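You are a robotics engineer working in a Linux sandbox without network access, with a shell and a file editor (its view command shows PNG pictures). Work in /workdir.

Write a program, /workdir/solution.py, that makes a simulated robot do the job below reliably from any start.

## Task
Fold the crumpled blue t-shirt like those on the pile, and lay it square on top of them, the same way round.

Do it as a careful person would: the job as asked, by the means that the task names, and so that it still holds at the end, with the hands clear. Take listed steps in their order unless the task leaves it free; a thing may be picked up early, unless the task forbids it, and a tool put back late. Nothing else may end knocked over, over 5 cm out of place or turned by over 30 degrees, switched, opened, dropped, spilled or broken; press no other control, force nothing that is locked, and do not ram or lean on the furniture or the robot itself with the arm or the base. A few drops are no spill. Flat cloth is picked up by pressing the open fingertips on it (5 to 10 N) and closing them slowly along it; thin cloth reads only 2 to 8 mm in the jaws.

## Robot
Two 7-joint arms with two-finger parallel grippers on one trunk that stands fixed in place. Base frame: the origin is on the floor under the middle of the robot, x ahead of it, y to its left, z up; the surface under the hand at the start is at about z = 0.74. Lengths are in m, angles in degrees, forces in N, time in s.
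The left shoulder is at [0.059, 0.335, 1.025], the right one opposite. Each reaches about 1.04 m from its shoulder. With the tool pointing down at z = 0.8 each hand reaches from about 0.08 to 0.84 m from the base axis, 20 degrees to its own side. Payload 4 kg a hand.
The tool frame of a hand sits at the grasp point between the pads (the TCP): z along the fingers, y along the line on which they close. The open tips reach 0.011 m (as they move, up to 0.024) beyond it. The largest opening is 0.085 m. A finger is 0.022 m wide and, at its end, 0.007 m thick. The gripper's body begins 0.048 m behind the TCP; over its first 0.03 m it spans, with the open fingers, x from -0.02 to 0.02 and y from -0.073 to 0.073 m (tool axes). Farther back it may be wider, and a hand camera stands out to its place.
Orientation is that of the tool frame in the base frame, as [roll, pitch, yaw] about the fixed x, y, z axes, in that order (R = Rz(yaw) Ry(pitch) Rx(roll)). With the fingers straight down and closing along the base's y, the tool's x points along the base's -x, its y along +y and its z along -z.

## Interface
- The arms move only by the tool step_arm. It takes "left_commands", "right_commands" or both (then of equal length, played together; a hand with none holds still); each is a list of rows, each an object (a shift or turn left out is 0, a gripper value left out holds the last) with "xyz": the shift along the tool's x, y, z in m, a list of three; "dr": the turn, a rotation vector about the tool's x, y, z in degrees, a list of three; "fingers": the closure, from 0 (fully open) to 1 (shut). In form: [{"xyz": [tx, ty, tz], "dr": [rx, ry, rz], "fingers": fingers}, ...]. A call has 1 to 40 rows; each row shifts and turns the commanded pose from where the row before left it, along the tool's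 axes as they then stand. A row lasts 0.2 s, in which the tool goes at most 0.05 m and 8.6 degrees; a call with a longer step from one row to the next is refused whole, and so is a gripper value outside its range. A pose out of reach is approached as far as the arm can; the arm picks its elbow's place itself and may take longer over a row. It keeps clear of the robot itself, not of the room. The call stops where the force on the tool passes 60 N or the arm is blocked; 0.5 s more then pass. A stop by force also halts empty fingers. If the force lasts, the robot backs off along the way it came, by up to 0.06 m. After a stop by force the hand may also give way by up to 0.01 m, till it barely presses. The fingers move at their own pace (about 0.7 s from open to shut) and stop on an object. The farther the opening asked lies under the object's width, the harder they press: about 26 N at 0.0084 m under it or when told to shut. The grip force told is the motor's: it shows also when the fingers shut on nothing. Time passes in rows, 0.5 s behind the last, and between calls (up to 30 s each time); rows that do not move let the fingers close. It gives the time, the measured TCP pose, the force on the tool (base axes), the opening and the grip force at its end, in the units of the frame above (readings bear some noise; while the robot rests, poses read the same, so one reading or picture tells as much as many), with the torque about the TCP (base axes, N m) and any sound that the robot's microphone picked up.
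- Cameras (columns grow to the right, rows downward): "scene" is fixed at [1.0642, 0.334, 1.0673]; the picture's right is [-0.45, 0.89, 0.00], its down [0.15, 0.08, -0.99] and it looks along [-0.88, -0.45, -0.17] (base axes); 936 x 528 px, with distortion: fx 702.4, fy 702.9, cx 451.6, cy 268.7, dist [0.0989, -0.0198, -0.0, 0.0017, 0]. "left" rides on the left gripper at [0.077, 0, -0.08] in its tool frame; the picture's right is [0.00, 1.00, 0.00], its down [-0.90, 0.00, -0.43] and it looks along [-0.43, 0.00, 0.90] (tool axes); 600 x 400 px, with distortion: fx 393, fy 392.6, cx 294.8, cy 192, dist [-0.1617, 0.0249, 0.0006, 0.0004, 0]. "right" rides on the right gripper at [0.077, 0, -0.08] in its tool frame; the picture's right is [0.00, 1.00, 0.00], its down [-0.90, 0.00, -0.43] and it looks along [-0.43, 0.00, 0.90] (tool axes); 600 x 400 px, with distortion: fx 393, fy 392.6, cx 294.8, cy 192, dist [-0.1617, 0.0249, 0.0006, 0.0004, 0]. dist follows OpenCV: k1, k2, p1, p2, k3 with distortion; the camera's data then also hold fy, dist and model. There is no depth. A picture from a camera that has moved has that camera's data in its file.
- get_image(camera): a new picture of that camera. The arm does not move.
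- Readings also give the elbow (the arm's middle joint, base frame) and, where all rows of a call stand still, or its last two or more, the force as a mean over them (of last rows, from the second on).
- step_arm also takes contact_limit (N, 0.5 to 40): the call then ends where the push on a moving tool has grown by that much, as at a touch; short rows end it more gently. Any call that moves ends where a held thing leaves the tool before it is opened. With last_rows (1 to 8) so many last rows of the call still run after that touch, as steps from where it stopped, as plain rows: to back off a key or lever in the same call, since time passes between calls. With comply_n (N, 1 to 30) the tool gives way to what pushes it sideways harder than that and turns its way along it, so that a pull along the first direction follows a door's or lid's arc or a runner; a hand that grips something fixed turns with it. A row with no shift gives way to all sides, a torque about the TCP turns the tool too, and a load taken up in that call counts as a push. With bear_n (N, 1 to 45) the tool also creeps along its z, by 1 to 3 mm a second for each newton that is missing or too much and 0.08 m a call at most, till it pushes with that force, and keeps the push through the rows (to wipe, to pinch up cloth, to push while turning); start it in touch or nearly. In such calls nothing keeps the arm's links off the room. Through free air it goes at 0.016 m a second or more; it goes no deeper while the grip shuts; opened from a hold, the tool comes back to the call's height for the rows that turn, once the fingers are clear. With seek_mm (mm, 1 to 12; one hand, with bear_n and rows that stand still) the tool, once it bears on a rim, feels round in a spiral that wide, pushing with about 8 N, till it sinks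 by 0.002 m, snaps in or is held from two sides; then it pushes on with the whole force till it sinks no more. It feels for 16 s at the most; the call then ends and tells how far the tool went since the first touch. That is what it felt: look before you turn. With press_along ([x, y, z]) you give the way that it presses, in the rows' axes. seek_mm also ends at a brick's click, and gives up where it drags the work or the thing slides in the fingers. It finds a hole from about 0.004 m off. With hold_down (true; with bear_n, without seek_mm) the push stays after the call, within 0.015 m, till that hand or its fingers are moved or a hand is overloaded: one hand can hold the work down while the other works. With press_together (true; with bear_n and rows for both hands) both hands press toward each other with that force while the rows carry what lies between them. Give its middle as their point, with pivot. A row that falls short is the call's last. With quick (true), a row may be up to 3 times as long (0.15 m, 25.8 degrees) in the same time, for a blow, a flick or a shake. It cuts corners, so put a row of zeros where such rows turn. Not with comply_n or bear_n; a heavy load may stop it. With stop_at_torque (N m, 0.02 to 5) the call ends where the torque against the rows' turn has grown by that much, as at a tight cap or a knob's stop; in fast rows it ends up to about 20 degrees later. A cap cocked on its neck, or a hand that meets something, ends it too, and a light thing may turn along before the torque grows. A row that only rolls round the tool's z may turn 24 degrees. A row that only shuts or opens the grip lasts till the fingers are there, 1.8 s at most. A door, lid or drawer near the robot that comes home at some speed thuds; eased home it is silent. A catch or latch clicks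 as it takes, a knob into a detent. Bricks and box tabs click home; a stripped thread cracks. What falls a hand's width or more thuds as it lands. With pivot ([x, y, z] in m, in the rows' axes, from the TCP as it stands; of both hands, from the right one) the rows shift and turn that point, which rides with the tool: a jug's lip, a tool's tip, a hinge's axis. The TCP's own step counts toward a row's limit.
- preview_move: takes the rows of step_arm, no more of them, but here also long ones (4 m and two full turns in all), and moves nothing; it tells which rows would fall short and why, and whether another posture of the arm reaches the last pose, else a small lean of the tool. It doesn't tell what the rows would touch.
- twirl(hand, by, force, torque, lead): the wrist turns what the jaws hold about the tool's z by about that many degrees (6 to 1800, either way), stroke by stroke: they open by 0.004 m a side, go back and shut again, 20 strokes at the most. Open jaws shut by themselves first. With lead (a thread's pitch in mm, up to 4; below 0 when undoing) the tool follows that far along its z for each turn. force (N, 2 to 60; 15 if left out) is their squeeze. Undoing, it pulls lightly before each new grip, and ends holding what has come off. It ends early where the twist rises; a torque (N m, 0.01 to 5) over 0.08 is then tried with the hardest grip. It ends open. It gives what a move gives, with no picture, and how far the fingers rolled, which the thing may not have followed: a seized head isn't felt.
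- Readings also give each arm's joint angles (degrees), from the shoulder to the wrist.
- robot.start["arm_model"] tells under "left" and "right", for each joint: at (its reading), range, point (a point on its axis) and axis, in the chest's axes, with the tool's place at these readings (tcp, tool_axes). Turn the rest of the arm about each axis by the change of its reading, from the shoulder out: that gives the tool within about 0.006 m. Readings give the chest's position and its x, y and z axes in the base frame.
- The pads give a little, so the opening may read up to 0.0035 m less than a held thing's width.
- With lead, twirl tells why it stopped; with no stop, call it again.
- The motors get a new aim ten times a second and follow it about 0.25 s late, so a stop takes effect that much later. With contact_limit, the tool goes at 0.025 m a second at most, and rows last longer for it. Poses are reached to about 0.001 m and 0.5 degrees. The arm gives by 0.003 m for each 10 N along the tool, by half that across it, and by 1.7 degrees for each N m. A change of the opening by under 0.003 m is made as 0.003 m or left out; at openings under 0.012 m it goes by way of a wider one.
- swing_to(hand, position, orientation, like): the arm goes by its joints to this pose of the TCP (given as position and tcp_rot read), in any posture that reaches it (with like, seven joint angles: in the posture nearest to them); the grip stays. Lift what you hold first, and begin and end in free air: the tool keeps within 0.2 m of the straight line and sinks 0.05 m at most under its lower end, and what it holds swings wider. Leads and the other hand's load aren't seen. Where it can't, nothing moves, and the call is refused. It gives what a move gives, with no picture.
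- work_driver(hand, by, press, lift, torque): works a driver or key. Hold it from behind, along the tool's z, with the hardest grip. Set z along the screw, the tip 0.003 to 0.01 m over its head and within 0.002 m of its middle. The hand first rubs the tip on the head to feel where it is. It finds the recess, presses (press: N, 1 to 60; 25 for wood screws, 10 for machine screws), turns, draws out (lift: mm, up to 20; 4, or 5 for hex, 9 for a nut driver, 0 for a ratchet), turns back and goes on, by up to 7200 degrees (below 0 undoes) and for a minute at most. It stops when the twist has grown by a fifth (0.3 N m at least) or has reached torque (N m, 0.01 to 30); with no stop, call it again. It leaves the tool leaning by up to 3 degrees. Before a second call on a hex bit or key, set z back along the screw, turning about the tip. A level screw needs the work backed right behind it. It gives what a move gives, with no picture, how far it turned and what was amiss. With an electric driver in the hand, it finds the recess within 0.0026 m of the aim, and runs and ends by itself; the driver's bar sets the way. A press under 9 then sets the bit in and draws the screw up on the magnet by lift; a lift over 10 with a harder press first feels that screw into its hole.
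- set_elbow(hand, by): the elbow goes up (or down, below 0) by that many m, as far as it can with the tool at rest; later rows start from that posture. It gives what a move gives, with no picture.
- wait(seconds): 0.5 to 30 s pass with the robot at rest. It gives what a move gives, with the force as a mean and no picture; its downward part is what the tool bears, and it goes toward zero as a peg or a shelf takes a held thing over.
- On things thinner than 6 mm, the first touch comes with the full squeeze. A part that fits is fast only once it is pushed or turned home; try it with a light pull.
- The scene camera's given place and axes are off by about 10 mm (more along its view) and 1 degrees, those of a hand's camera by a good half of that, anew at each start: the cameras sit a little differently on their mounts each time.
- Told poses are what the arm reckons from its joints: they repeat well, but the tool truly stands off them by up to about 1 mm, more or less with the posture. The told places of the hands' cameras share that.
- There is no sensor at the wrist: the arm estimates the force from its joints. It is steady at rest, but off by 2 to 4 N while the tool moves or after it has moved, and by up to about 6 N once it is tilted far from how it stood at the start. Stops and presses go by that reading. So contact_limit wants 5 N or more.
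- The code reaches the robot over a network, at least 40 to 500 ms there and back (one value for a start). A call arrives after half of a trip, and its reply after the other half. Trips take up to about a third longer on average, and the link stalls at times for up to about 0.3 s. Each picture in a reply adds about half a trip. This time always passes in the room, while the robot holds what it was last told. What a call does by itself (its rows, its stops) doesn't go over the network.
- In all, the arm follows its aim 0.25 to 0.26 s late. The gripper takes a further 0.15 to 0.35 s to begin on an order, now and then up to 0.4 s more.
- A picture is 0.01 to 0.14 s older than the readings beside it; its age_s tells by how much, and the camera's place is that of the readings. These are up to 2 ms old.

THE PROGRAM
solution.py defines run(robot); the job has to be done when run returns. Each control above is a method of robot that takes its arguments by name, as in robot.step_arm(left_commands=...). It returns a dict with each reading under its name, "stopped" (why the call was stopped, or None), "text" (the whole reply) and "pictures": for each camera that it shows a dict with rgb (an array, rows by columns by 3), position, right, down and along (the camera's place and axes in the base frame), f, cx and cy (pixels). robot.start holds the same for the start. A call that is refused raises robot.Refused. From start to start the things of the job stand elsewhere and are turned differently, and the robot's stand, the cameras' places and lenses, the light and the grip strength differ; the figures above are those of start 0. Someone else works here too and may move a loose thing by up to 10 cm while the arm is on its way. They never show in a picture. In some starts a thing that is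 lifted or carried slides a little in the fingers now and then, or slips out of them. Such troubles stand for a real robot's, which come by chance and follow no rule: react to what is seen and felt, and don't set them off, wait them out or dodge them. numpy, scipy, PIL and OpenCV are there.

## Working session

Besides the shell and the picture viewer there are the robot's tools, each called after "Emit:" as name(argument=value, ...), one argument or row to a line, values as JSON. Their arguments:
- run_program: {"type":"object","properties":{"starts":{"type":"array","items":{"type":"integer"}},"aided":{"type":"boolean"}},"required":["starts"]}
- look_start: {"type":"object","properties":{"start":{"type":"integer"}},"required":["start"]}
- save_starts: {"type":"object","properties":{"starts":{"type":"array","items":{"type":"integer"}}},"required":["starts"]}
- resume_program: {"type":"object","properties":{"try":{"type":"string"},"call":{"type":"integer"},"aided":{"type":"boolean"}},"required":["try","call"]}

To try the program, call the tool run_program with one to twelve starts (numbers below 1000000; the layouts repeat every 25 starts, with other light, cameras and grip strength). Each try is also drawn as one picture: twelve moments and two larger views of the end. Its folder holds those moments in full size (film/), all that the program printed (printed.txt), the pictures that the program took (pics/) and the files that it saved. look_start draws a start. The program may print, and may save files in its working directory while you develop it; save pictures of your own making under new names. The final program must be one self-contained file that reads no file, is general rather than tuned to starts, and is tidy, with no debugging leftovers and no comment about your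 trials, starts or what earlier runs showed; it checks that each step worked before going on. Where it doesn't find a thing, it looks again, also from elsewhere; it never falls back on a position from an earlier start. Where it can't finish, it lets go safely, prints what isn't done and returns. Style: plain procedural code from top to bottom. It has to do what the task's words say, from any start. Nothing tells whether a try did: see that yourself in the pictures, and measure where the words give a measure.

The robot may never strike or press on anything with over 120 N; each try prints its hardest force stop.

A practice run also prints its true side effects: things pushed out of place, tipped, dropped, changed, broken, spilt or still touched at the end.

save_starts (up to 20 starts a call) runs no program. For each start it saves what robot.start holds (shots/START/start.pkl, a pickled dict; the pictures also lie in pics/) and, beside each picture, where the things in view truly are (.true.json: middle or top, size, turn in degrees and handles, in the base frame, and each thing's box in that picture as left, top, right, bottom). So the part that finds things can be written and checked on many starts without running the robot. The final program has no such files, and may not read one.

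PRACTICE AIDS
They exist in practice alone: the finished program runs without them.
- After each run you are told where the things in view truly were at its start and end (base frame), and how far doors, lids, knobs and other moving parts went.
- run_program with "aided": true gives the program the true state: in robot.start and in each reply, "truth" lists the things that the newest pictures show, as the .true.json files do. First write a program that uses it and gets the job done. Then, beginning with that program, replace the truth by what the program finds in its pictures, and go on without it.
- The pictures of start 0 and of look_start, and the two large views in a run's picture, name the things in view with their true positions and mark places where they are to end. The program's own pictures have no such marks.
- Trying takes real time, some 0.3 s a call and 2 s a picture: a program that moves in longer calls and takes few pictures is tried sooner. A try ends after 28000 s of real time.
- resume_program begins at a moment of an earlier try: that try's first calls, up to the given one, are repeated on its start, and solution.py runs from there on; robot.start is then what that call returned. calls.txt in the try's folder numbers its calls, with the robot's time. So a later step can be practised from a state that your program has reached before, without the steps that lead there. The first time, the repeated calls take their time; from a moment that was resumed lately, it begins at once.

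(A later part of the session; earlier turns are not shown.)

```bash
cd /workdir; cat dev/main.py
```

```text
"""Spreads the crumpled t-shirt out, folds it like those on the pile and lays it on them.

A stance of a hand is [x, y, z, yaw, tilt to +x, tilt to +y]; with all angles 0 the fingers point down.
A frame on the table is [x, y, angle]; places in it are given as (along, across), across being to the left.
"""
import cv2
import numpy as np
from scipy import ndimage
from scipy.optimize import least_squares
from scipy.spatial.transform import Rotation

HANDS = ("left", "right")
SIDE = {"left": 1, "right": -1}
OTHER = {"left": "right", "right": "left"}
SHOULDER = {"left": np.array([0.059, 0.335, 1.025]), "right": np.array([0.059, -0.335, 1.025])}
UPPER_ARM, FOREARM, HAND = 0.421, 0.314, 0.31
FAR_REACH = 0.945
UP = np.array([0, 0, 1.0, 0, 0, 0])
TABLE = 0.74
HELD = 0.0015
PATIENCE = 1200

# The flat shirt, along from the tips of its collar and across from its middle.
LENGTH, HALF_WIDTH = 0.685, 0.236
SLEEVE_TIP = (0.162, 0.354)
SHOULDER_LINE = ((0.033, 0.13), (0.06, 0.19))
LOGO_ALONG = 0.188

CELL = 0.002
GRID = np.dstack(np.meshgrid(np.arange(1.2, 0.05, -CELL), np.arange(1.25, -1.15, -CELL), indexing="ij"))

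TUNE = dict(hem=0.122, wipe=0.04, sleeve_yaw=0, sleeve_wipe=0.0, inset=0.035, taut=0.0)

readings = {}
mounts = {hand: np.zeros(6) for hand in HANDS}


class Setback(Exception):
    """A step did not work."""


# Frames

def place(frame, along, across):
    c, s = np.cos(np.radians(frame[2])), np.sin(np.radians(frame[2]))
    return np.stack([frame[0] + c * along - s * across, frame[1] + s * along + c * across], axis=-1)


def measure(frame, points):
    c, s = np.cos(np.radians(frame[2])), np.sin(np.radians(frame[2]))
    x, y = points[..., 0] - frame[0], points[..., 1] - frame[1]
    return c * x + s * y, c * y - s * x


def bearing(vector):
    return np.degrees(np.arctan2(vector[1], vector[0]))


def distance(a, b):
    return np.linalg.norm(np.asarray(a)[..., :2] - np.asarray(b)[..., :2], axis=-1)


def beyond(pile, points):
    """How far points lie outside the pile's outline (below 0: inside)."""
    along, across = measure(pile["frame"], points)
    return np.maximum(np.abs(along) - pile["length"] / 2, np.abs(across) - pile["width"] / 2)


# Moving the arms

def pose(hand):
    turn = Rotation.from_euler("xyz", readings[hand + "_tcp_rot"], degrees=True)
    return np.array(readings[hand + "_position"], float), turn.as_matrix()


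def attitude(yaw, tilt_x, tilt_y):
    turn = Rotation.from_rotvec([tilt_y, -tilt_x, 0], degrees=True) * Rotation.from_euler("z", yaw, degrees=True)
    return turn.as_matrix() @ np.diag([1.0, -1.0, -1.0])


def stance(hand):
    position, axes = pose(hand)
    lean = np.hypot(axes[0, 2], axes[1, 2])
    tilt = axes[:2, 2] / max(lean, 1e-9) * np.degrees(np.arctan2(lean, -axes[2, 2]))
    rest = attitude(0, *tilt).T @ axes
    return np.r_[position, bearing([rest[0, 0], -rest[1, 0]]), tilt]


def fingertips(hand):
    position, axes = pose(hand)
    return position + 0.022 * axes[:, 2]


def holds(hand):
    return HELD <= readings[hand + "_gripper_width"] < 0.02


def within_reach(hand, wanted):
    """The stance, tilted toward or away from the shoulder as the arm needs, and by how much it still misses."""
    wanted = np.r_[wanted, np.zeros(6 - len(wanted))]
    arm = wanted[:3] - SHOULDER[hand]
    added = np.arange(-50, 121, 0.5)
    tilt = wanted[4:] + added[:, None] * arm[:2] / np.linalg.norm(arm[:2])
    lean = np.radians(np.linalg.norm(tilt, axis=1)) + 1e-9
    fingers = np.column_stack([np.radians(tilt) * (np.sin(lean) / lean)[:, None], -np.cos(lean)])
    wrist = arm - HAND * fingers
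    span = np.linalg.norm(wrist, axis=1)
    outward = wrist / span[:, None]
    upward = np.array([0, 0, 1.0]) - outward * outward[:, 2:]
    upward /= np.linalg.norm(upward, axis=1)[:, None]
    forearm = np.arccos(np.clip((span ** 2 + FOREARM ** 2 - UPPER_ARM ** 2) / (2 * span * FOREARM), -1, 1))
    bend = np.degrees(np.arctan2(-(fingers * upward).sum(1), (fingers * outward).sum(1)) - forearm)
    too_flat = np.degrees(lean) - 55 - 350 * max(wanted[2] - TABLE - 0.04, 0)
    miss = (np.maximum(span - 0.71, 0) + np.maximum(0.28 - span, 0)
            + 0.005 * np.maximum(np.abs(bend - 59) - 47, 0) + 0.02 * np.maximum(too_flat, 0))
    best = np.argmin(3000 * miss + np.abs(added))
    return np.r_[wanted[:4], tilt[best]], miss[best]


def play(robot, tracks, **options):
    """Runs each hand's track of (position, axes, closure) in one call and tells why it stopped, if it did."""
    commands = {}
    for hand, track in tracks.items():
        position, axes = pose(hand)
        rows = commands[hand + "_commands"] = []
        for next_position, next_axes, closure in track:
            rows.append({"xyz": (axes.T @ (next_position - position)).tolist(),
                         "dr": Rotation.from_matrix(axes.T @ next_axes).as_rotvec(degrees=True).tolist()})
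            if closure is not None:
                rows[-1]["fingers"] = closure
            position, axes = next_position, next_axes
    try:
        readings.update(robot.step_arm(**commands, **options))
    except robot.Refused as refusal:
        raise Setback(f"a move was refused: {refusal}")
    return readings["stopped"]


def travel(robot, ways, step=0.048, closure=None, **options):
    """Moves the hands together through their lists of stances, by at most `step` a row (one value, or one a leg)."""
    legs = len(next(iter(ways.values())))
    marks = np.linspace(0, legs, 30 * legs + 1)
    paths, rows = {}, 0
    for hand, way in ways.items():
        corners = np.vstack([stance(hand)] + [np.r_[goal, np.zeros(6 - len(goal))] for goal in way])
        path = np.column_stack([np.interp(marks, np.arange(legs + 1), column) for column in corners.T])
        path = paths[hand] = np.vstack([path[0]] + [within_reach(hand, goal)[0] for goal in path[1:]])
        turns = Rotation.from_matrix([attitude(*goal[3:]) for goal in path])
        shifts = np.linalg.norm(np.diff(path[:, :3], axis=0), axis=1) / np.repeat(np.broadcast_to(step, legs), 30)
        rows = np.maximum(rows, np.maximum(shifts, np.degrees((turns[:-1].inv() * turns[1:]).magnitude()) / 8))
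    clock = np.r_[0, np.cumsum(rows + 1e-6)]
    ticks = np.linspace(0, clock[-1], int(clock[-1]) + 2)
    tracks = {}
    for hand, path in paths.items():
        goals = np.column_stack([np.interp(ticks, clock, column) for column in path.T])
        tracks[hand] = [(goal[:3], attitude(*goal[3:]), closure) for goal in goals]
    for first in range(1, len(ticks), 39):
        stopped = play(robot, {hand: track[max(first - 1, 1):first + 39] for hand, track in tracks.items()}, **options)
        if stopped and "contact_limit" in options:
            return
        if stopped and closure is None:
            raise Setback(stopped)
        if stopped:
            break
    if any(np.linalg.norm(pose(hand)[0] - path[-1, :3]) > 0.04 for hand, path in paths.items()):
        raise Setback("a hand did not get to its place")


def face_forward(robot):
    """Swings each arm in front of its shoulder, with the hand's camera on the far side of the fingers."""
    for hand in sorted(HANDS, key=lambda hand: SIDE[hand] * stance(hand)[1]):
        for height in (1.1, 1.2, 1.0):
            try:
                readings.update(robot.swing_to(hand=hand, position=[0.45, SHOULDER[hand][1], height],
                                               orientation=[180, 0, 0], like=[0, 8, 0, 93, 0, 79, 0]))
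                break
            except robot.Refused:
                continue


def release(robot, hands, onward=(0.0, 0.0), rise=0.06, closure=0.6):
    """Opens the fingers, strokes on by `onward` to lay the loose end flat, and rises."""
    shifts = [np.zeros(3)]
    if np.any(onward):
        shifts += [np.r_[onward, 0] * k / 3 for k in (1, 2, 3)]
    shifts += [np.r_[onward, rise * k / 3] for k in (1, 2, 3)]
    for _ in range(2):
        if not play(robot, {hand: [(pose(hand)[0] + shift, pose(hand)[1], closure) for shift in shifts] for hand in hands}):
            return


def pinch(robot, spots, toward, closure=0.5, press=8, height=TABLE):
    """Takes up the cloth at each hand's (place, yaw); a hand that misses tries again a little nearer to `toward`."""
    for hover in (0.08, 0.02, 0.02):
        ways = {}
        for hand, (spot, yaw) in spots.items():
            goal = within_reach(hand, [*spot, height + 0.035, yaw])[0]
            lean = np.hypot(*goal[4:])
            if lean > 6 and abs(yaw) < 45:
                goal[3] = bearing(spot - SHOULDER[hand][:2])
            goal[:3] = np.r_[spot, height + 0.009 + 0.011 * np.sin(np.radians(lean))] - 0.022 * attitude(*goal[3:])[:, 2]
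            ways[hand] = [goal + hover * UP, goal]
        travel(robot, ways, closure=closure)
        down = -np.mean([pose(hand)[1][2] for hand in spots], axis=0)
        play(robot, {hand: [(*pose(hand), amount) for amount in [closure] * 5 + [1.0] * 2] for hand in spots},
             bear_n=press, press_along=(down / np.linalg.norm(down)).tolist())
        spots = {hand: (spot + 0.008 * (toward - spot) / distance(toward, spot), yaw)
                 for hand, (spot, yaw) in spots.items() if not holds(hand)}
        if not spots:
            return
        release(robot, spots, rise=0.02, closure=closure)
    raise Setback("the fingers found no cloth")


def carry(robot, ways, step=0.048):
    """Travels with cloth in the hands and checks that it is still there."""
    travel(robot, ways, step)
    if not all(holds(hand) for hand in ways):
        raise Setback("the cloth slipped out of the fingers")


def carry_over(robot, goals, lift):
    """Carries the pinched cloth in an arch to each hand's goal, ending `lift` higher than it began."""
    ways = {}
    for hand, goal in goals.items():
        shift = np.r_[goal - fingertips(hand)[:2], 0, 0, 0, 0]
        ways[hand] = [stance(hand) + k * shift + UP * (0.4 * np.linalg.norm(shift) * np.sin(np.pi * k) ** 0.9 + k * lift)
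                      for k in (0.1, 0.3, 0.5, 0.7, 0.9, 0.9999)]
    carry(robot, ways, 0.03)


def abreast(frame, gap, stops, yaw=0):
    """Ways for both hands, `gap` apart across the frame, through stops given as (along, z)."""
    return {hand: [[*place(frame, along, SIDE[hand] * gap / 2), z, frame[2] + SIDE[hand] * yaw] for along, z in stops]
            for hand in HANDS}


def hand_gap():
    return distance(fingertips("left"), fingertips("right"))


# Pictures as maps of the table

def camera_axes(picture):
    return np.column_stack([picture["right"], picture["down"], picture["along"]])


def remounted(picture, error):
    """The picture with its camera turned and shifted by the error of its mount."""
    axes = camera_axes(picture) @ Rotation.from_rotvec(error[:3]).as_matrix()
    return dict(picture, position=picture["position"] + camera_axes(picture) @ error[3:],
                right=axes[:, 0], down=axes[:, 1], along=axes[:, 2])


def take_picture(robot, hand):
    return dict(robot.get_image(camera=hand)["pictures"][hand], hand=hand)


def rectified(picture, z):
    """The picture as a map of the level plane at z, with where it is seen and the picture's row of each cell."""
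    picture = remounted(picture, mounts[picture["hand"]])
    rays = (np.dstack([GRID, np.full(GRID.shape[:2], z)]) - picture["position"]) @ camera_axes(picture)
    x, y = np.moveaxis(rays[..., :2] / np.maximum(rays[..., 2:], 1e-3), 2, 0)
    k1, k2, p1, p2, k3 = picture["dist"]
    r2 = x * x + y * y
    radial = 1 + r2 * (k1 + r2 * (k2 + r2 * k3))
    u = picture["f"] * (x * radial + 2 * p1 * x * y + p2 * (r2 + 2 * x * x)) + picture["cx"]
    v = picture["fy"] * (y * radial + p1 * (r2 + 2 * y * y) + 2 * p2 * x * y) + picture["cy"]
    rows, columns = picture["rgb"].shape[:2]
    seen = (rays[..., 2] > 0.02) & (r2 < 1.6) & (u >= 0) & (u <= columns - 1) & (v >= 0) & (v <= rows - 1)
    image = cv2.remap(picture["rgb"].astype(np.float32), u.astype(np.float32), v.astype(np.float32), cv2.INTER_LINEAR)
    return image * seen[..., None], seen, v / rows


def blueness(image):
    image = cv2.GaussianBlur(image, (0, 0), 0.8)
    return (image[..., 2] - image[..., 0]) / (image[..., 2] + image[..., 0] + 30)


def morph(mask, operation, cells):
    disk = cv2.getStructuringElement(cv2.MORPH_ELLIPSE, (cells, cells))
    return cv2.morphologyEx(mask.astype(np.uint8), operation, disk) > 0


def plan_view(pictures, z):
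    """One map from several pictures: each cell from the nearest camera whose own fingers don't hide it."""
    plan, best = np.zeros(GRID.shape[:2] + (3,), np.float32), np.full(GRID.shape[:2], np.inf)
    for picture in pictures:
        image, seen, row = rectified(picture, z)
        fingers = morph(morph((np.abs(blueness(image)) < 0.15) & (row > 0.55), cv2.MORPH_OPEN, 7), cv2.MORPH_DILATE, 15)
        cost = distance(GRID, picture["position"]) / (picture["position"][2] - z) + 3 * fingers
        use = seen & (cost < best)
        plan[use], best[use] = image[use], cost[use]
    return plan


def cloth_mask(image):
    blue = blueness(image)
    mask = (blue > 0.05) & morph(blue > 0.25, cv2.MORPH_DILATE, 5)
    return ndimage.binary_fill_holes(morph(mask, cv2.MORPH_OPEN, 3))


def largest(mask):
    labels, count = ndimage.label(mask)
    return labels == 1 + np.argmax(np.bincount(labels.ravel())[1:]) if count else mask


def outline(mask):
    contour = max(cv2.findContours(mask.astype(np.uint8), cv2.RETR_EXTERNAL, cv2.CHAIN_APPROX_NONE)[0], key=cv2.contourArea)
    return GRID[contour[:, 0, 1], contour[:, 0, 0]]


def find_print(image, mask):
    """The frame of the shirt's print, at the yellow logo and pointing to the collar, or None."""
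    inner = morph(mask, cv2.MORPH_ERODE, 9)
    blue = blueness(image)
    logo = largest(inner & (blue < -0.1) & (image[..., 1] > 0.7 * image[..., 0]))
    if logo.sum() * CELL ** 2 < 0.001:
        return None
    middle = GRID[logo].mean(0)
    text = inner & (blue < 0.2) & ~morph(logo, cv2.MORPH_DILATE, 7) & (distance(GRID, middle) < 0.13)
    text &= image[..., 1] > 0.6 * np.median(image[..., 1][logo])
    if text.sum() * CELL ** 2 < 0.0003:
        return None
    points = GRID[text] - GRID[text].mean(0)
    normal = np.linalg.eigh(points.T @ points)[1][:, 0]
    return np.r_[middle, bearing(normal * np.sign(normal @ (middle - GRID[text].mean(0))))]


# The cameras' mounts, from the grain of the table as seen from several places

def grain(picture):
    image, seen, _ = rectified(picture, TABLE)
    bare = morph(seen & (blueness(image) < -0.12), cv2.MORPH_ERODE, 27).astype(np.float32)
    light = np.log(image.sum(2) + 20) * bare
    fine, coarse = [cv2.GaussianBlur(light, (0, 0), size) / (cv2.GaussianBlur(bare, (0, 0), size) + 1e-6) for size in (1.5, 5)]
    return np.clip(fine - coarse, -0.02, 0.02) * bare, bare


def grain_matches(first, second, half=24, search=22):
    """Pairs of places at which two maps show the same patch of grain."""
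    shared = cv2.blur(first[1] * second[1], (2 * half, 2 * half))
    wide, found = half + search, []
< truncated lines 344-543 >
...frame):
    """The shirt's frame, set midway between its side seams."""
    stations = np.linspace(0.34, LENGTH - 0.04, 8)
    middles = [(side_edge(view, frame, "left", t) - side_edge(view, frame, "right", t)) / 2 for t in stations]
    slope, offset = np.polyfit(stations, middles, 1)
    return np.r_[place(frame, 0, offset), frame[2] + np.degrees(np.arctan(slope))]


def unflatness(view, frame, table):
    """By how much the outline differs at worst from that of a flat shirt, apart from the sleeves' ends."""
    errors = []
    for hand in HANDS:
        errors += [side_edge(view, frame, hand, t) - HALF_WIDTH for t in np.linspace(0.34, LENGTH - 0.04, 6)]
        errors.append(min(side_edge(view, frame, hand, 0.15) - HALF_WIDTH - 0.02, 0))
        errors.append(ends(view, frame, SIDE[hand] * 0.19)[1] - LENGTH)
        errors += [ends(view, frame, SIDE[hand] * across)[0] - along for along, across in SHOULDER_LINE]
        overhang = max(table["front"] - place(frame, 0, SIDE[hand] * 0.075)[0], 0)
        errors.append(max(ends(view, frame, SIDE[hand] * 0.075)[0] - overhang, 0))
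    return np.abs(errors).max()


# Making room

def lane_cost(lane, table, pile):
    """How awkward it is to spread the shirt with its collar at this frame, in metres of shortfall."""
    corners = {hand: place(lane, LENGTH, SIDE[hand] * HALF_WIDTH) for hand in HANDS}
    right_side = np.vstack([place(lane, SLEEVE_TIP[0], -SLEEVE_TIP[1]), place(lane, np.linspace(0.3, LENGTH, 9), -HALF_WIDTH)])
    cost = 3 * max(0.03 - beyond(pile, right_side).min(), 0) + 3 * max(corners["left"][1] + 0.03 - table["left"], 0)
    cost += 0.6 * max(table["front"] - lane[0], 0) + 0.001 * abs(lane[2])
    for hand in HANDS:
        far = distance(place(lane, LENGTH - 0.025, SIDE[hand] * np.array([0.1, 0.21])), SHOULDER[hand]).max()
        cost += 0.2 * max(far - 0.88, 0) + max(far - FAR_REACH, 0) + 3 * max(corners[hand][0] + 0.02 - table["back"], 0)
        cost += 3 * within_reach(hand, [*place(lane, 0, SIDE[hand] * 0.22), TABLE + LENGTH])[1]
    return cost


def choose_lane(table, pile):
    """The frame in which to spread the shirt, to the left of the pile, and its cost."""
    lanes = [np.array([table["front"] + x, pile["frame"][1] + y, angle]) for angle in (0, -4, -8, -12, -16)
             for x in np.arange(-0.03, 0.081, 0.01) for y in np.arange(0.54, 0.76, 0.03)]
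    costs = [lane_cost(lane, table, pile) for lane in lanes]
    return lanes[np.argmin(costs)], min(costs)


def slide_pile(robot, pile, y):
    """Pushes the pile along the table by its lowest shirt, with the right hand's open fingers, to y."""
    x, start = pile["frame"][:2]
    way = np.sign(y - start)

    def pushing(middle, gap):
        spot = np.array([x, middle - way * (pile["width"] / 2 + 0.012 + gap)])
        goal = within_reach("right", [*spot, TABLE + 0.02, -90 * way, 0, 18 * way])[0]
        axes = attitude(*goal[3:])
        goal[:3] = np.r_[spot, TABLE + 0.005 + 0.011 * abs(axes[2, 0]) + 0.05 * abs(axes[2, 1])] - 0.011 * axes[:, 2]
        return goal

    travel(robot, {"right": [pushing(start, 0.03) + 0.13 * UP],
                   "left": [lookout("left", 0.5, max(start + 0.55, y + 0.55, 0.3), 30)]}, closure=0.0)
    stops = [pushing(start, 0.03)] + [pushing(middle, 0) for middle in np.linspace(start, y, 4)]
    travel(robot, {"right": stops + [pushing(y, 0.03), pushing(y, 0.03) + 0.13 * UP]}, [0.03] + [0.015] * 5 + [0.04])
    pile["frame"] = np.r_[x, y, pile["frame"][2]]


def clear_lane(robot, table, pile):
    """Chooses the lane, after pushing the pile to the right if that gives the arms a much better one."""
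    lane, cost = choose_lane(table, pile)
    x, y, angle = pile["frame"]
    aside = max(y - 0.2, table["right"] + pile["width"] / 2 + 0.04)
    if choose_lane(table, dict(pile, frame=[x, aside, angle]))[1] > 0.7 * cost - 0.01:
        return lane
    slide_pile(robot, pile, aside)
    refind_pile(robot, pile)
    return choose_lane(table, pile)[0]


def bring_pile_near(robot, pile):
    """Pushes the pile to the left if the left hand can't reach over it."""
    corner = place(pile["frame"], pile["length"] / 2, 0.11)
    if distance(corner, SHOULDER["left"]) > FAR_REACH + 0.015:
        y = SHOULDER["left"][1] - np.sqrt((FAR_REACH - 0.015) ** 2 - (corner[0] - SHOULDER["left"][0]) ** 2)
        slide_pile(robot, pile, pile["frame"][1] + y - corner[1])
        refind_pile(robot, pile)


# Spreading the shirt

def lay_out(robot, frame, hang, run_up, span):
    """Lifts what both hands hold over the frame's origin, draws it taut and lays it down while moving `run_up` along."""
    gap = hand_gap() - 0.01
    ways = abreast(frame, gap, [(0, TABLE + hang + 0.05)])
    for hand in HANDS:
        ways[hand] = [stance(hand) + 0.15 * UP, np.r_[(stance(hand)[:2] + ways[hand][0][:2]) / 2, TABLE + hang - 0.05], ways[hand][0]]
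    carry(robot, ways)
    if span > gap + 0.005:
        travel(robot, abreast(frame, span, [(0, TABLE + hang + 0.05)]), contact_limit=6)
    gap = distance(stance("left"), stance("right")) - 0.02
    way = np.sign(run_up)
    carry(robot, abreast(frame, gap, [(way * 0.06, TABLE + hang - 0.03), (run_up / 2, TABLE + 0.48 * hang),
                                      (run_up - way * 0.05, TABLE + 0.07), (run_up, TABLE + 0.035)]), 0.04)
    corner = fingertips("right")[:2]
    release(robot, HANDS)
    return corner


def lay_by_tips(robot, table, pile, lane):
    frame = [table["front"] + 0.55, max(lane[1], pile["frame"][1] + 0.56), 0]
    return lay_out(robot, frame, 0.45, -0.49, 0.76)


def take_two_tips(robot, view, tip, table, pile, lane):
    """Lifts a tip with the left hand, drags the shirt out and takes the tip that trails behind with the right."""
    x, y = table["front"] + 0.2, lane[1]
    travel(robot, {"right": [[0.42, min(y - 0.55, tip[1] - 0.4, -0.335), 1.1]]})
    pinch(robot, {"left": (inside(view, tip), -20)}, view["middle"], 0.4)
    carry(robot, {"left": [stance("left") + 0.25 * UP, [x, y - 0.19, 1.53, -40], [x, y - 0.15, 1.5, -40], [x, y + 0.29, 1.15, -20, 20]]})
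    travel(robot, {"right": [[x + 0.04, y - 0.22, 1.2, 0, 30]]}, closure=0.0)
    view = shirt_view([take_picture(robot, "right")], table, pile)
    if view is None:
        raise Setback("the end of the shirt is not to be seen")
    points = view["outline"]
    tip = points[np.argmax(distance(points, [x, y + 0.6]))]
    pinch(robot, {"right": (inside(view, tip), 10)}, np.array([x, y + 0.29]), 0.4)


def spread_shirt(robot, table, pile, lane):
    """Works the shirt until it lies flat on its face in the lane, collar toward the robot; gives its view and frame."""
    guess, hem_lays = None, 0
    while readings["t"] < PATIENCE:
        view = look_at_shirt(robot, table, pile, lane)
        mark = view["print"]
        frame = hem_frame(view)
        if frame is not None and mark is None and hem_lays < 3:
            body = body_frame(view, frame)
            if distance(body, lane) < 0.05 and unflatness(view, body, table) < 0.022:
                return view, body
            corners = {hand: view["outline"][np.argmax(view["outline"] @ [1, SIDE[hand]])] for hand in HANDS}
            pinch(robot, {hand: (inside(view, corners[hand], 0.03), 0) for hand in HANDS}, view["middle"])
            guess = lay_out(robot, lane, LENGTH - 0.045, LENGTH - 0.025, 2 * HALF_WIDTH)
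            hem_lays += 1
            continue
        hem_lays = 0
        if mark is not None:
            sleeves = {hand: place(mark, LOGO_ALONG - SLEEVE_TIP[0], SIDE[hand] * SLEEVE_TIP[1]) for hand in HANDS}
            guess = sleeves["left"]
            if abs(mark[2]) < 60 and all(distance(view["outline"], sleeve).min() < 0.06 for sleeve in sleeves.values()):
                pinch(robot, {hand: (inside(view, tip_near(view, sleeves[hand])), 0) for hand in HANDS}, view["middle"], 0.4)
                guess = lay_by_tips(robot, table, pile, lane)
                continue
        take_two_tips(robot, view, tip_near(view, guess), table, pile, lane)
        guess = lay_by_tips(robot, table, pile, lane)
    raise Setback("the shirt does not lie flat")


# Folding

def fold_sleeve(robot, hand, view, frame, half, pile):
    """Folds a sleeve in, watching the fold with the other hand's camera to bring it to `half` from the middle."""
    reach = side_edge(view, frame, hand, 0.15) - 0.02
    pinch(robot, {hand: (place(frame, 0.15, SIDE[hand] * reach), frame[2] + SIDE[hand] * TUNE["sleeve_yaw"])}, view["middle"])
    carry_over(robot, {hand: place(frame, 0.15, SIDE[hand] * (2 * half - reach + 0.04))}, 0.02)
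    inward = place(frame, 0, -SIDE[hand]) - frame[:2]
    t, s = measure(frame, GRID[cloth_mask(rectified(take_picture(robot, OTHER[hand]), TABLE + 0.008)[0]) & (beyond(pile, GRID) > 0.05)])
    edge = np.median([np.max(SIDE[hand] * s[np.abs(t - along) < 0.005], initial=0.0) for along in np.linspace(0.2, 0.28, 5)])
    carry(robot, {hand: [stance(hand) + np.r_[inward * np.clip(2 * (edge - half), 0, 0.08), 0, 0, 0, 0]]}, 0.02)
    release(robot, [hand], inward * TUNE["sleeve_wipe"])
    travel(robot, {hand: [[*place(frame, 0.2, SIDE[hand] * 0.2), 1.0], lane_lookout(hand, frame)]}, closure=0.0)


def fold_hem_corner(robot, hand, view, frame):
    """Folds a corner of the hem in, farther than the sleeve, so that the flap stays shut when the shirt hangs."""
    t, s = measure(frame, view["outline"])
    corner = view["outline"][np.argmax(SIDE[hand] * s + 0.4 * t)]
    pinch(robot, {hand: (inside(view, corner, 0.03), 0)}, view["middle"])
    carry_over(robot, {hand: place(frame, LENGTH - 0.02, SIDE[hand] * (2 * TUNE["hem"] - HALF_WIDTH + 0.03))}, 0.012)
    release(robot, [hand], (place(frame, 0, -SIDE[hand]) - frame[:2]) * TUNE["wipe"])
    travel(robot, {hand: [[*place(frame, 0.4, SIDE[hand] * 0.32), 0.95]]}, closure=0.5)


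def strip_edges(view, frame):
    return np.array([[side_edge(view, frame, hand, t) for t in np.linspace(0.09, LENGTH - 0.035, 9)] for hand in HANDS])


def fold_sides(robot, view, frame, table, pile, lane):
    """Folds both sides in, so that a strip as wide as the pile is left; gives its view."""
    for hand in HANDS:
        fold_sleeve(robot, hand, view, frame, pile["width"] / 2, pile)
    view = look_at_shirt(robot, table, pile, lane)
    for hand in HANDS:
        fold_hem_corner(robot, hand, view, frame)
    view = look_at_shirt(robot, table, pile, lane)
    edges = strip_edges(view, frame)
    if np.abs(edges[:, :5].sum(0) - pile["width"]).max() > 0.04 or edges.max() > pile["width"] / 2 + 0.025:
        raise Setback("the sides did not fold straight")
    return view


def fold_in_half(robot, view, frame, table, pile, lane):
    """Brings the hem up to the shoulders; gives the frame in the middle of the fold, and the fold's width."""
    hem = np.median([ends(view, frame, across)[1] for across in (-0.08, 0, 0.08)]) - 0.025
    edges = {hand: SIDE[hand] * (side_edge(view, frame, hand, hem - 0.02) - 0.02) for hand in HANDS}
    pinch(robot, {hand: (place(frame, hem, edges[hand]), 0) for hand in HANDS}, view["middle"])
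    carry_over(robot, {hand: place(frame, 2 * pile["length"] - hem + 0.08, edges[hand] - SIDE[hand] * 0.004) for hand in HANDS}, 0.025)
    release(robot, HANDS)


def find_fold(view, frame):
    """The frame in the middle of the folded shirt's far edge, and the shirt's width there."""
    stations = np.linspace(-0.09, 0.09, 7)
    slope, length = np.polyfit(stations, [ends(view, frame, across)[1] for across in stations], 1)
    left, right = [np.median([side_edge(view, frame, hand, length - depth) for depth in (0.03, 0.05, 0.07)]) for hand in HANDS]
    return np.r_[place(frame, length, (left - right) / 2), frame[2]], left + right, length, slope


def lay_on_pile(robot, fold, width, pile):
    """Lifts the shirt by its fold and drapes it face up on the pile, collar first."""
    across = width / 2 - TUNE["inset"]
    pinch(robot, {hand: (place(fold, -0.02, SIDE[hand] * across), fold[2] + SIDE[hand] * 90) for hand in HANDS},
          place(fold, -0.2, 0), 0.2, 12)
    gap, far, top = hand_gap() + TUNE["taut"], pile["length"] / 2, pile["top"]
    lift = abreast(fold, gap, [(-0.05, TABLE + 0.12), (-0.27, TABLE + 0.34), (-0.27, top + 0.41)], 90)
    over = abreast(pile["frame"], gap, [(far, top + 0.41)], 90)
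    carry(robot, {hand: lift[hand] + over[hand] for hand in HANDS}, [0.04, 0.04, 0.04, 0.035])
    carry(robot, abreast(pile["frame"], gap, [(far + 0.02, top + 0.39), (far - 0.04, top + 0.34), (-0.015, top + 0.18),
                                              (0.05 - far, top + 0.07), (0.02 - far, top + 0.04)], 90), 0.025)
    release(robot, HANDS)


def faults(robot, pile):
    """How far the shirt sticks out over the pile, and how far its print is shifted and turned from the pile's."""
    image = rectified(look_at_pile(robot, pile["frame"][:2])[1], pile["top"] + 0.012)[0]
    mask = largest(cloth_mask(image) & (beyond(pile, GRID) < 0.2))
    mark = find_print(image, mask)
    if mark is None:
        return np.inf, np.inf, np.inf
    return beyond(pile, outline(mask)).max(), np.subtract(measure(pile["frame"], mark), pile["logo"]), mark[2] - pile["frame"][2]


def let_go(robot, lane):
    """Sets down over the lane whatever the hands still hold, opens them and lifts them clear."""
    holding = [hand for hand in HANDS if holds(hand)]
    try:
        if holding and max(stance(hand)[2] for hand in holding) > TABLE + 0.1:
            shift = np.r_[place(lane, 0.3, 0) - np.mean([stance(hand)[:2] for hand in holding], axis=0), 0, 0, 0, 0]
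            goals = {hand: stance(hand) + shift + UP * max(1.0 - stance(hand)[2], 0) for hand in HANDS}
            travel(robot, {hand: [goal, np.r_[goal[:2], TABLE + 0.06, goal[3]] if hand in holding else goal]
                           for hand, goal in goals.items()})
    except Setback:
        pass
    release(robot, HANDS, rise=0.1)


def fold_and_stack(robot, table, pile, lane):
    view, frame = spread_shirt(robot, table, pile, lane)
    view = fold_sides(robot, view, frame, table, pile, lane)
    fold_in_half(robot, view, frame, table, pile, lane)
    refind_pile(robot, pile)
    bring_pile_near(robot, pile)
    fold, width, length, slope = find_fold(look_at_shirt(robot, table, pile, lane, TABLE + 0.015), frame)
    if abs(length - pile["length"]) > 0.04:
        raise Setback("the shirt did not fold to the pile's length")
    lay_on_pile(robot, fold, width, pile)
    return faults(robot, pile)


def run(robot):
    readings.update(robot.start)
    table, pile = survey(robot)
    home = pile["frame"][1]
    lane = clear_lane(robot, table, pile)
    while readings["t"] < PATIENCE:
        try:
            fold_and_stack(robot, table, pile, lane)
            break
        except Setback as setback:
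            print("setback", setback)
            let_go(robot, lane)
    if abs(pile["frame"][1] - home) > 0.03:
        slide_pile(robot, pile, home)
        refind_pile(robot, pile)
        faults(robot, pile)
```

```bash
cd /workdir; sed -n 340,548p dev/main.py
```

```text
def grain_matches(first, second, half=24, search=22):
    """Pairs of places at which two maps show the same patch of grain."""
    shared = cv2.blur(first[1] * second[1], (2 * half, 2 * half))
    wide, found = half + search, []
    for r in range(wide, GRID.shape[0] - wide, half):
        for c in range(wide, GRID.shape[1] - wide, half):
            if shared[r, c] > 0.7:
                score = cv2.matchTemplate(second[0][r - wide:r + wide + 1, c - wide:c + wide + 1],
                                          first[0][r - half:r + half + 1, c - half:c + half + 1], cv2.TM_CCOEFF_NORMED)
                peak = np.maximum(score - 0.9 * score.max(), 0)
                if score.max() > 0.35 and ndimage.label(peak)[1] == 1:
                    found.append([GRID[r, c], GRID[r, c] - CELL * (np.array(ndimage.center_of_mass(peak)) - search)])
    return np.reshape(found, (-1, 2, 2))


def calibrate(pictures):
    mounts.update({hand: np.zeros(6) for hand in HANDS})
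    grains = [grain(picture) for picture in pictures]
    pairs = [(i, j, grain_matches(grains[i], grains[j])) for i in range(len(pictures)) for j in range(i)]
    usual = np.tile([0.006] * 3 + [0.004] * 3, 2)

    def truly(picture, places, errors):
        true = remounted(picture, errors.reshape(2, 6)[HANDS.index(picture["hand"])])
        rays = np.column_stack([places, np.full(len(places), TABLE)]) - picture["position"]
        rays = rays @ camera_axes(picture) @ camera_axes(true).T
        return true["position"][:2] + rays[:, :2] * (TABLE - true["position"][2]) / rays[:, 2:]

    def misfit(errors):
        gaps = [truly(pictures[i], found[:, 0], errors) - truly(pictures[j], found[:, 1], errors) for i, j, found in pairs]
        return np.r_[errors / usual / 2, np.concatenate(gaps).ravel() / 0.003]

    errors = np.zeros(12)
    for loss in ("soft_l1", "cauchy"):
        errors = least_squares(misfit, errors, loss=loss, x_scale=usual).x
    mounts.update(zip(HANDS, errors.reshape(2, 6)))


# Finding the table, the pile and the shirt

def lookout(hand, x, y, tilt):
    """A high stance with this tilt over (x, y), or as near to it as the hand easily gets."""
    y = SIDE[hand] * max(SIDE[hand] * y, -0.1)
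    out = distance([x - HAND * np.sin(np.radians(tilt)), y], SHOULDER[hand])
    z = SHOULDER[hand][2] - HAND * np.cos(np.radians(tilt)) + np.sqrt(max(0.7 ** 2 - out ** 2, 0))
    return [x, y, np.clip(z, 1.2, 1.36), 0, tilt]


def lane_lookout(hand, lane):
    return lookout(hand, lane[0] + 0.21, place(lane, 0.25, 0)[1] + SIDE[hand] * 0.15, 34)


def overview(robot, left, right):
    """Pictures from both hands' cameras at these stances."""
    travel(robot, {hand: [stance(hand) + UP * max(0.95 - stance(hand)[2], 0), goal]
                   for hand, goal in zip(HANDS, (left, right))}, closure=0.0)
    return [take_picture(robot, hand) for hand in HANDS]


def pile_outline(picture, top):
    """The pile as a picture from right above shows it, or None."""
    image, seen, _ = rectified(picture, top)
    mask = morph(cloth_mask(image), cv2.MORPH_OPEN, 31)
    for _ in range(3):
        blob = largest(mask)
        mark = find_print(image, blob)
        if mark is not None and seen[morph(blob, cv2.MORPH_DILATE, 7)].all():
            middle, sides, angle = cv2.minAreaRect(outline(blob).astype(np.float32))
            quarters = round((mark[2] - angle) / 90)
            length, width = np.roll(sides, quarters) + CELL
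            frame = np.r_[middle, angle + 90 * quarters]
            if blob.sum() * CELL ** 2 > 0.9 * length * width:
                return {"frame": frame, "length": length, "width": width, "top": top, "logo": measure(frame, mark)}
        mask &= ~blob
    return None


def look_at_pile(robot, spot):
    return overview(robot, lookout("left", spot[0] - 0.03, spot[1] + 0.3, 28), lookout("right", spot[0] - 0.03, spot[1], 26))


def refind_pile(robot, pile):
    """Measures the pile's place anew, from above where it was last or else from around there."""
    for shift in ((0, 0), (0.07, -0.07), (-0.07, 0.07), (0.07, 0.07), (-0.07, -0.07)):
        found = pile_outline(look_at_pile(robot, pile["frame"][:2] + shift)[1], pile["top"])
        if found and abs(found["length"] - pile["length"]) + abs(found["width"] - pile["width"]) < 0.06:
            pile["frame"] = found["frame"]
            return
    raise Setback("the pile is not to be seen")


def logo_height(pictures, near):
    """The height at which the cameras' lines of sight to the logo meet, or None."""
    rows, sums = [], []
    for picture in pictures:
        image = rectified(picture, TABLE)[0]
        mark = find_print(image, cloth_mask(image) & (distance(GRID, near) < 0.2))
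        if mark is not None:
            eye = remounted(picture, mounts[picture["hand"]])["position"]
            slope = (eye[:2] - mark[:2]) / (eye[2] - TABLE)
            rows.append(np.column_stack([np.eye(2), -slope]))
            sums.append(mark[:2])
    if len(rows) < 2 or np.ptp([row[1, 2] for row in rows]) < 0.2:
        return None
    return TABLE + np.linalg.lstsq(np.vstack(rows), np.concatenate(sums), rcond=None)[0][2]


def table_edges(pictures, pile):
    """The front and back of the table, and how far it is free to the right and left behind the pile."""
    image = plan_view(pictures, TABLE)
    blue = blueness(image)
    top = largest(morph((blue < np.median(blue[blue < -0.12]) / 2) | cloth_mask(image), cv2.MORPH_OPEN, 5))
    x, y = GRID[:, 0, 0], GRID[0, :, 1]
    rows = top[:, np.abs(y - pile["frame"][1] - 0.3) < 0.4].mean(1) > 0.5
    front, back = x[rows].min(), x[rows].max()
    blocked = top[(x > pile["frame"][0] + pile["length"] / 2) & (x < back - 0.05)].mean(0) < 0.8
    return {"front": front, "back": back, "right": y[blocked & (y < pile["frame"][1])].max(initial=y.min()),
            "left": y[blocked & (y > pile["frame"][1])].min(initial=y.max())}


def survey(robot):
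    """Finds the pile and the table's edges, and calibrates the hands' cameras on the way."""
    pictures = [dict(robot.start["pictures"][hand], hand=hand) for hand in HANDS]
    middle = (stance("left")[1] + stance("right")[1]) / 2
    face_forward(robot)
    for x, y in ((0.5, middle), (0.55, middle - 0.3), (0.55, middle + 0.3), (0.45, 0.0)):
        pictures += overview(robot, lookout("left", x, max(y + 0.2, 0.1), 33), lookout("right", x, min(y - 0.15, 0.0), 33))
        image = plan_view(pictures[-2:], TABLE + 0.05)
        mark = find_print(image, cloth_mask(image))
        if mark is None:
            continue
        pictures += look_at_pile(robot, mark[:2])
        calibrate(pictures)
        top = logo_height(pictures[2:], mark[:2])
        pile = top and pile_outline(pictures[-1], top)
        if pile:
            return table_edges(pictures[2:], pile), pile
    raise Setback("the pile is not to be seen")


def shirt_view(pictures, table, pile, z=TABLE + 0.005):
    """The loose shirt in a map of the table: its mask, outline, middle and print."""
    image = plan_view(pictures, z)
    mask = cloth_mask(image) & (beyond(pile, GRID) > 0.015)
    for picture in pictures:
        eye = picture["position"]
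        mask &= beyond(pile, eye[:2] + (GRID - eye[:2]) * (eye[2] - pile["top"]) / (eye[2] - z)) > 0.015
    mask = largest(mask & (GRID[..., 0] > table["front"] - 0.06) & (GRID[..., 0] < table["back"] + 0.03))
    if mask.sum() * CELL ** 2 < 0.004:
        return None
    return {"mask": mask, "outline": outline(mask), "middle": GRID[mask].mean(0), "print": find_print(image, mask)}


def look_at_shirt(robot, table, pile, lane, z=TABLE + 0.005):
    for shift in (0.0, 0.3, -0.3, -0.6):
        view = shirt_view(overview(robot, *[lane_lookout(hand, lane + [0, shift, 0]) for hand in HANDS]), table, pile, z)
        if view:
            return view
    raise Setback("the shirt is not to be seen")


def inside(view, point, depth=0.02):
    """The place `depth` inside the cloth from a point of its outline."""
    middle = GRID[view["mask"] & (distance(GRID, point) < 0.05)].mean(0)
    return point + depth * (middle - point) / max(distance(middle, point), 1e-6)


def side_edge(view, frame, hand, along):
    """How far the cloth reaches to a hand's side of the frame at `along`."""
    t, s = measure(frame, view["outline"])
    return np.max(SIDE[hand] * s[np.abs(t - along) < 0.008], initial=0.0)


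def ends(view, frame, across):
    """Where the cloth begins and ends along the frame at `across`."""
    t, s = measure(frame, view["outline"])
    t = t[np.abs(s - across) < 0.008]
    return (t.min(), t.max()) if len(t) else (0.0, 0.0)


def tip_near(view, guess=None):
    """The point of the outline that sticks out farthest, near the guess if the cloth is there."""
    points = view["outline"]
    points = points[distance(points, SHOULDER["left"]) < max(FAR_REACH, distance(points, SHOULDER["left"]).min() + 0.02)]
    if guess is not None and distance(points, guess).min() < 0.1:
        points = points[distance(points, guess) < distance(points, guess).min() + 0.06]
    return points[np.argmax(distance(points, view["middle"]))]


def hem_frame(view):
    """The shirt's frame if its hem lies open on the far side, else None."""
    points = view["outline"]
    left, right = [points[np.argmax(points @ [1, SIDE[hand]])] for hand in HANDS]
    if abs(distance(left, right) - 2 * HALF_WIDTH) > 0.04:
        return None
    frame = np.r_[(left + right) / 2, bearing(left - right) - 90]
    depths = np.linspace(-0.04, -0.2, 6)
    widths = np.array([[side_edge(view, frame, hand, depth) for depth in depths] for hand in HANDS])
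    hem = np.array([ends(view, frame, across)[1] for across in np.linspace(-0.18, 0.18, 7)])
    if np.abs(widths.sum(0) - 2 * HALF_WIDTH).max() > 0.045 or np.abs(hem).max() > 0.035:
        return None
    return np.r_[place(frame, np.median(hem) - LENGTH, 0), frame[2]]


def body_frame(view, frame):
    """The shirt's frame, set midway between its side seams."""
    stations = np.linspace(0.34, LENGTH - 0.04, 8)
    middles = [(side_edge(view, frame, "left", t) - side_edge(view, frame, "right", t)) / 2 for t in stations]
    slope, offset = np.polyfit(stations, middles, 1)
    return np.r_[place(frame, 0, offset), frame[2] + np.degrees(np.arctan(slope))]
```

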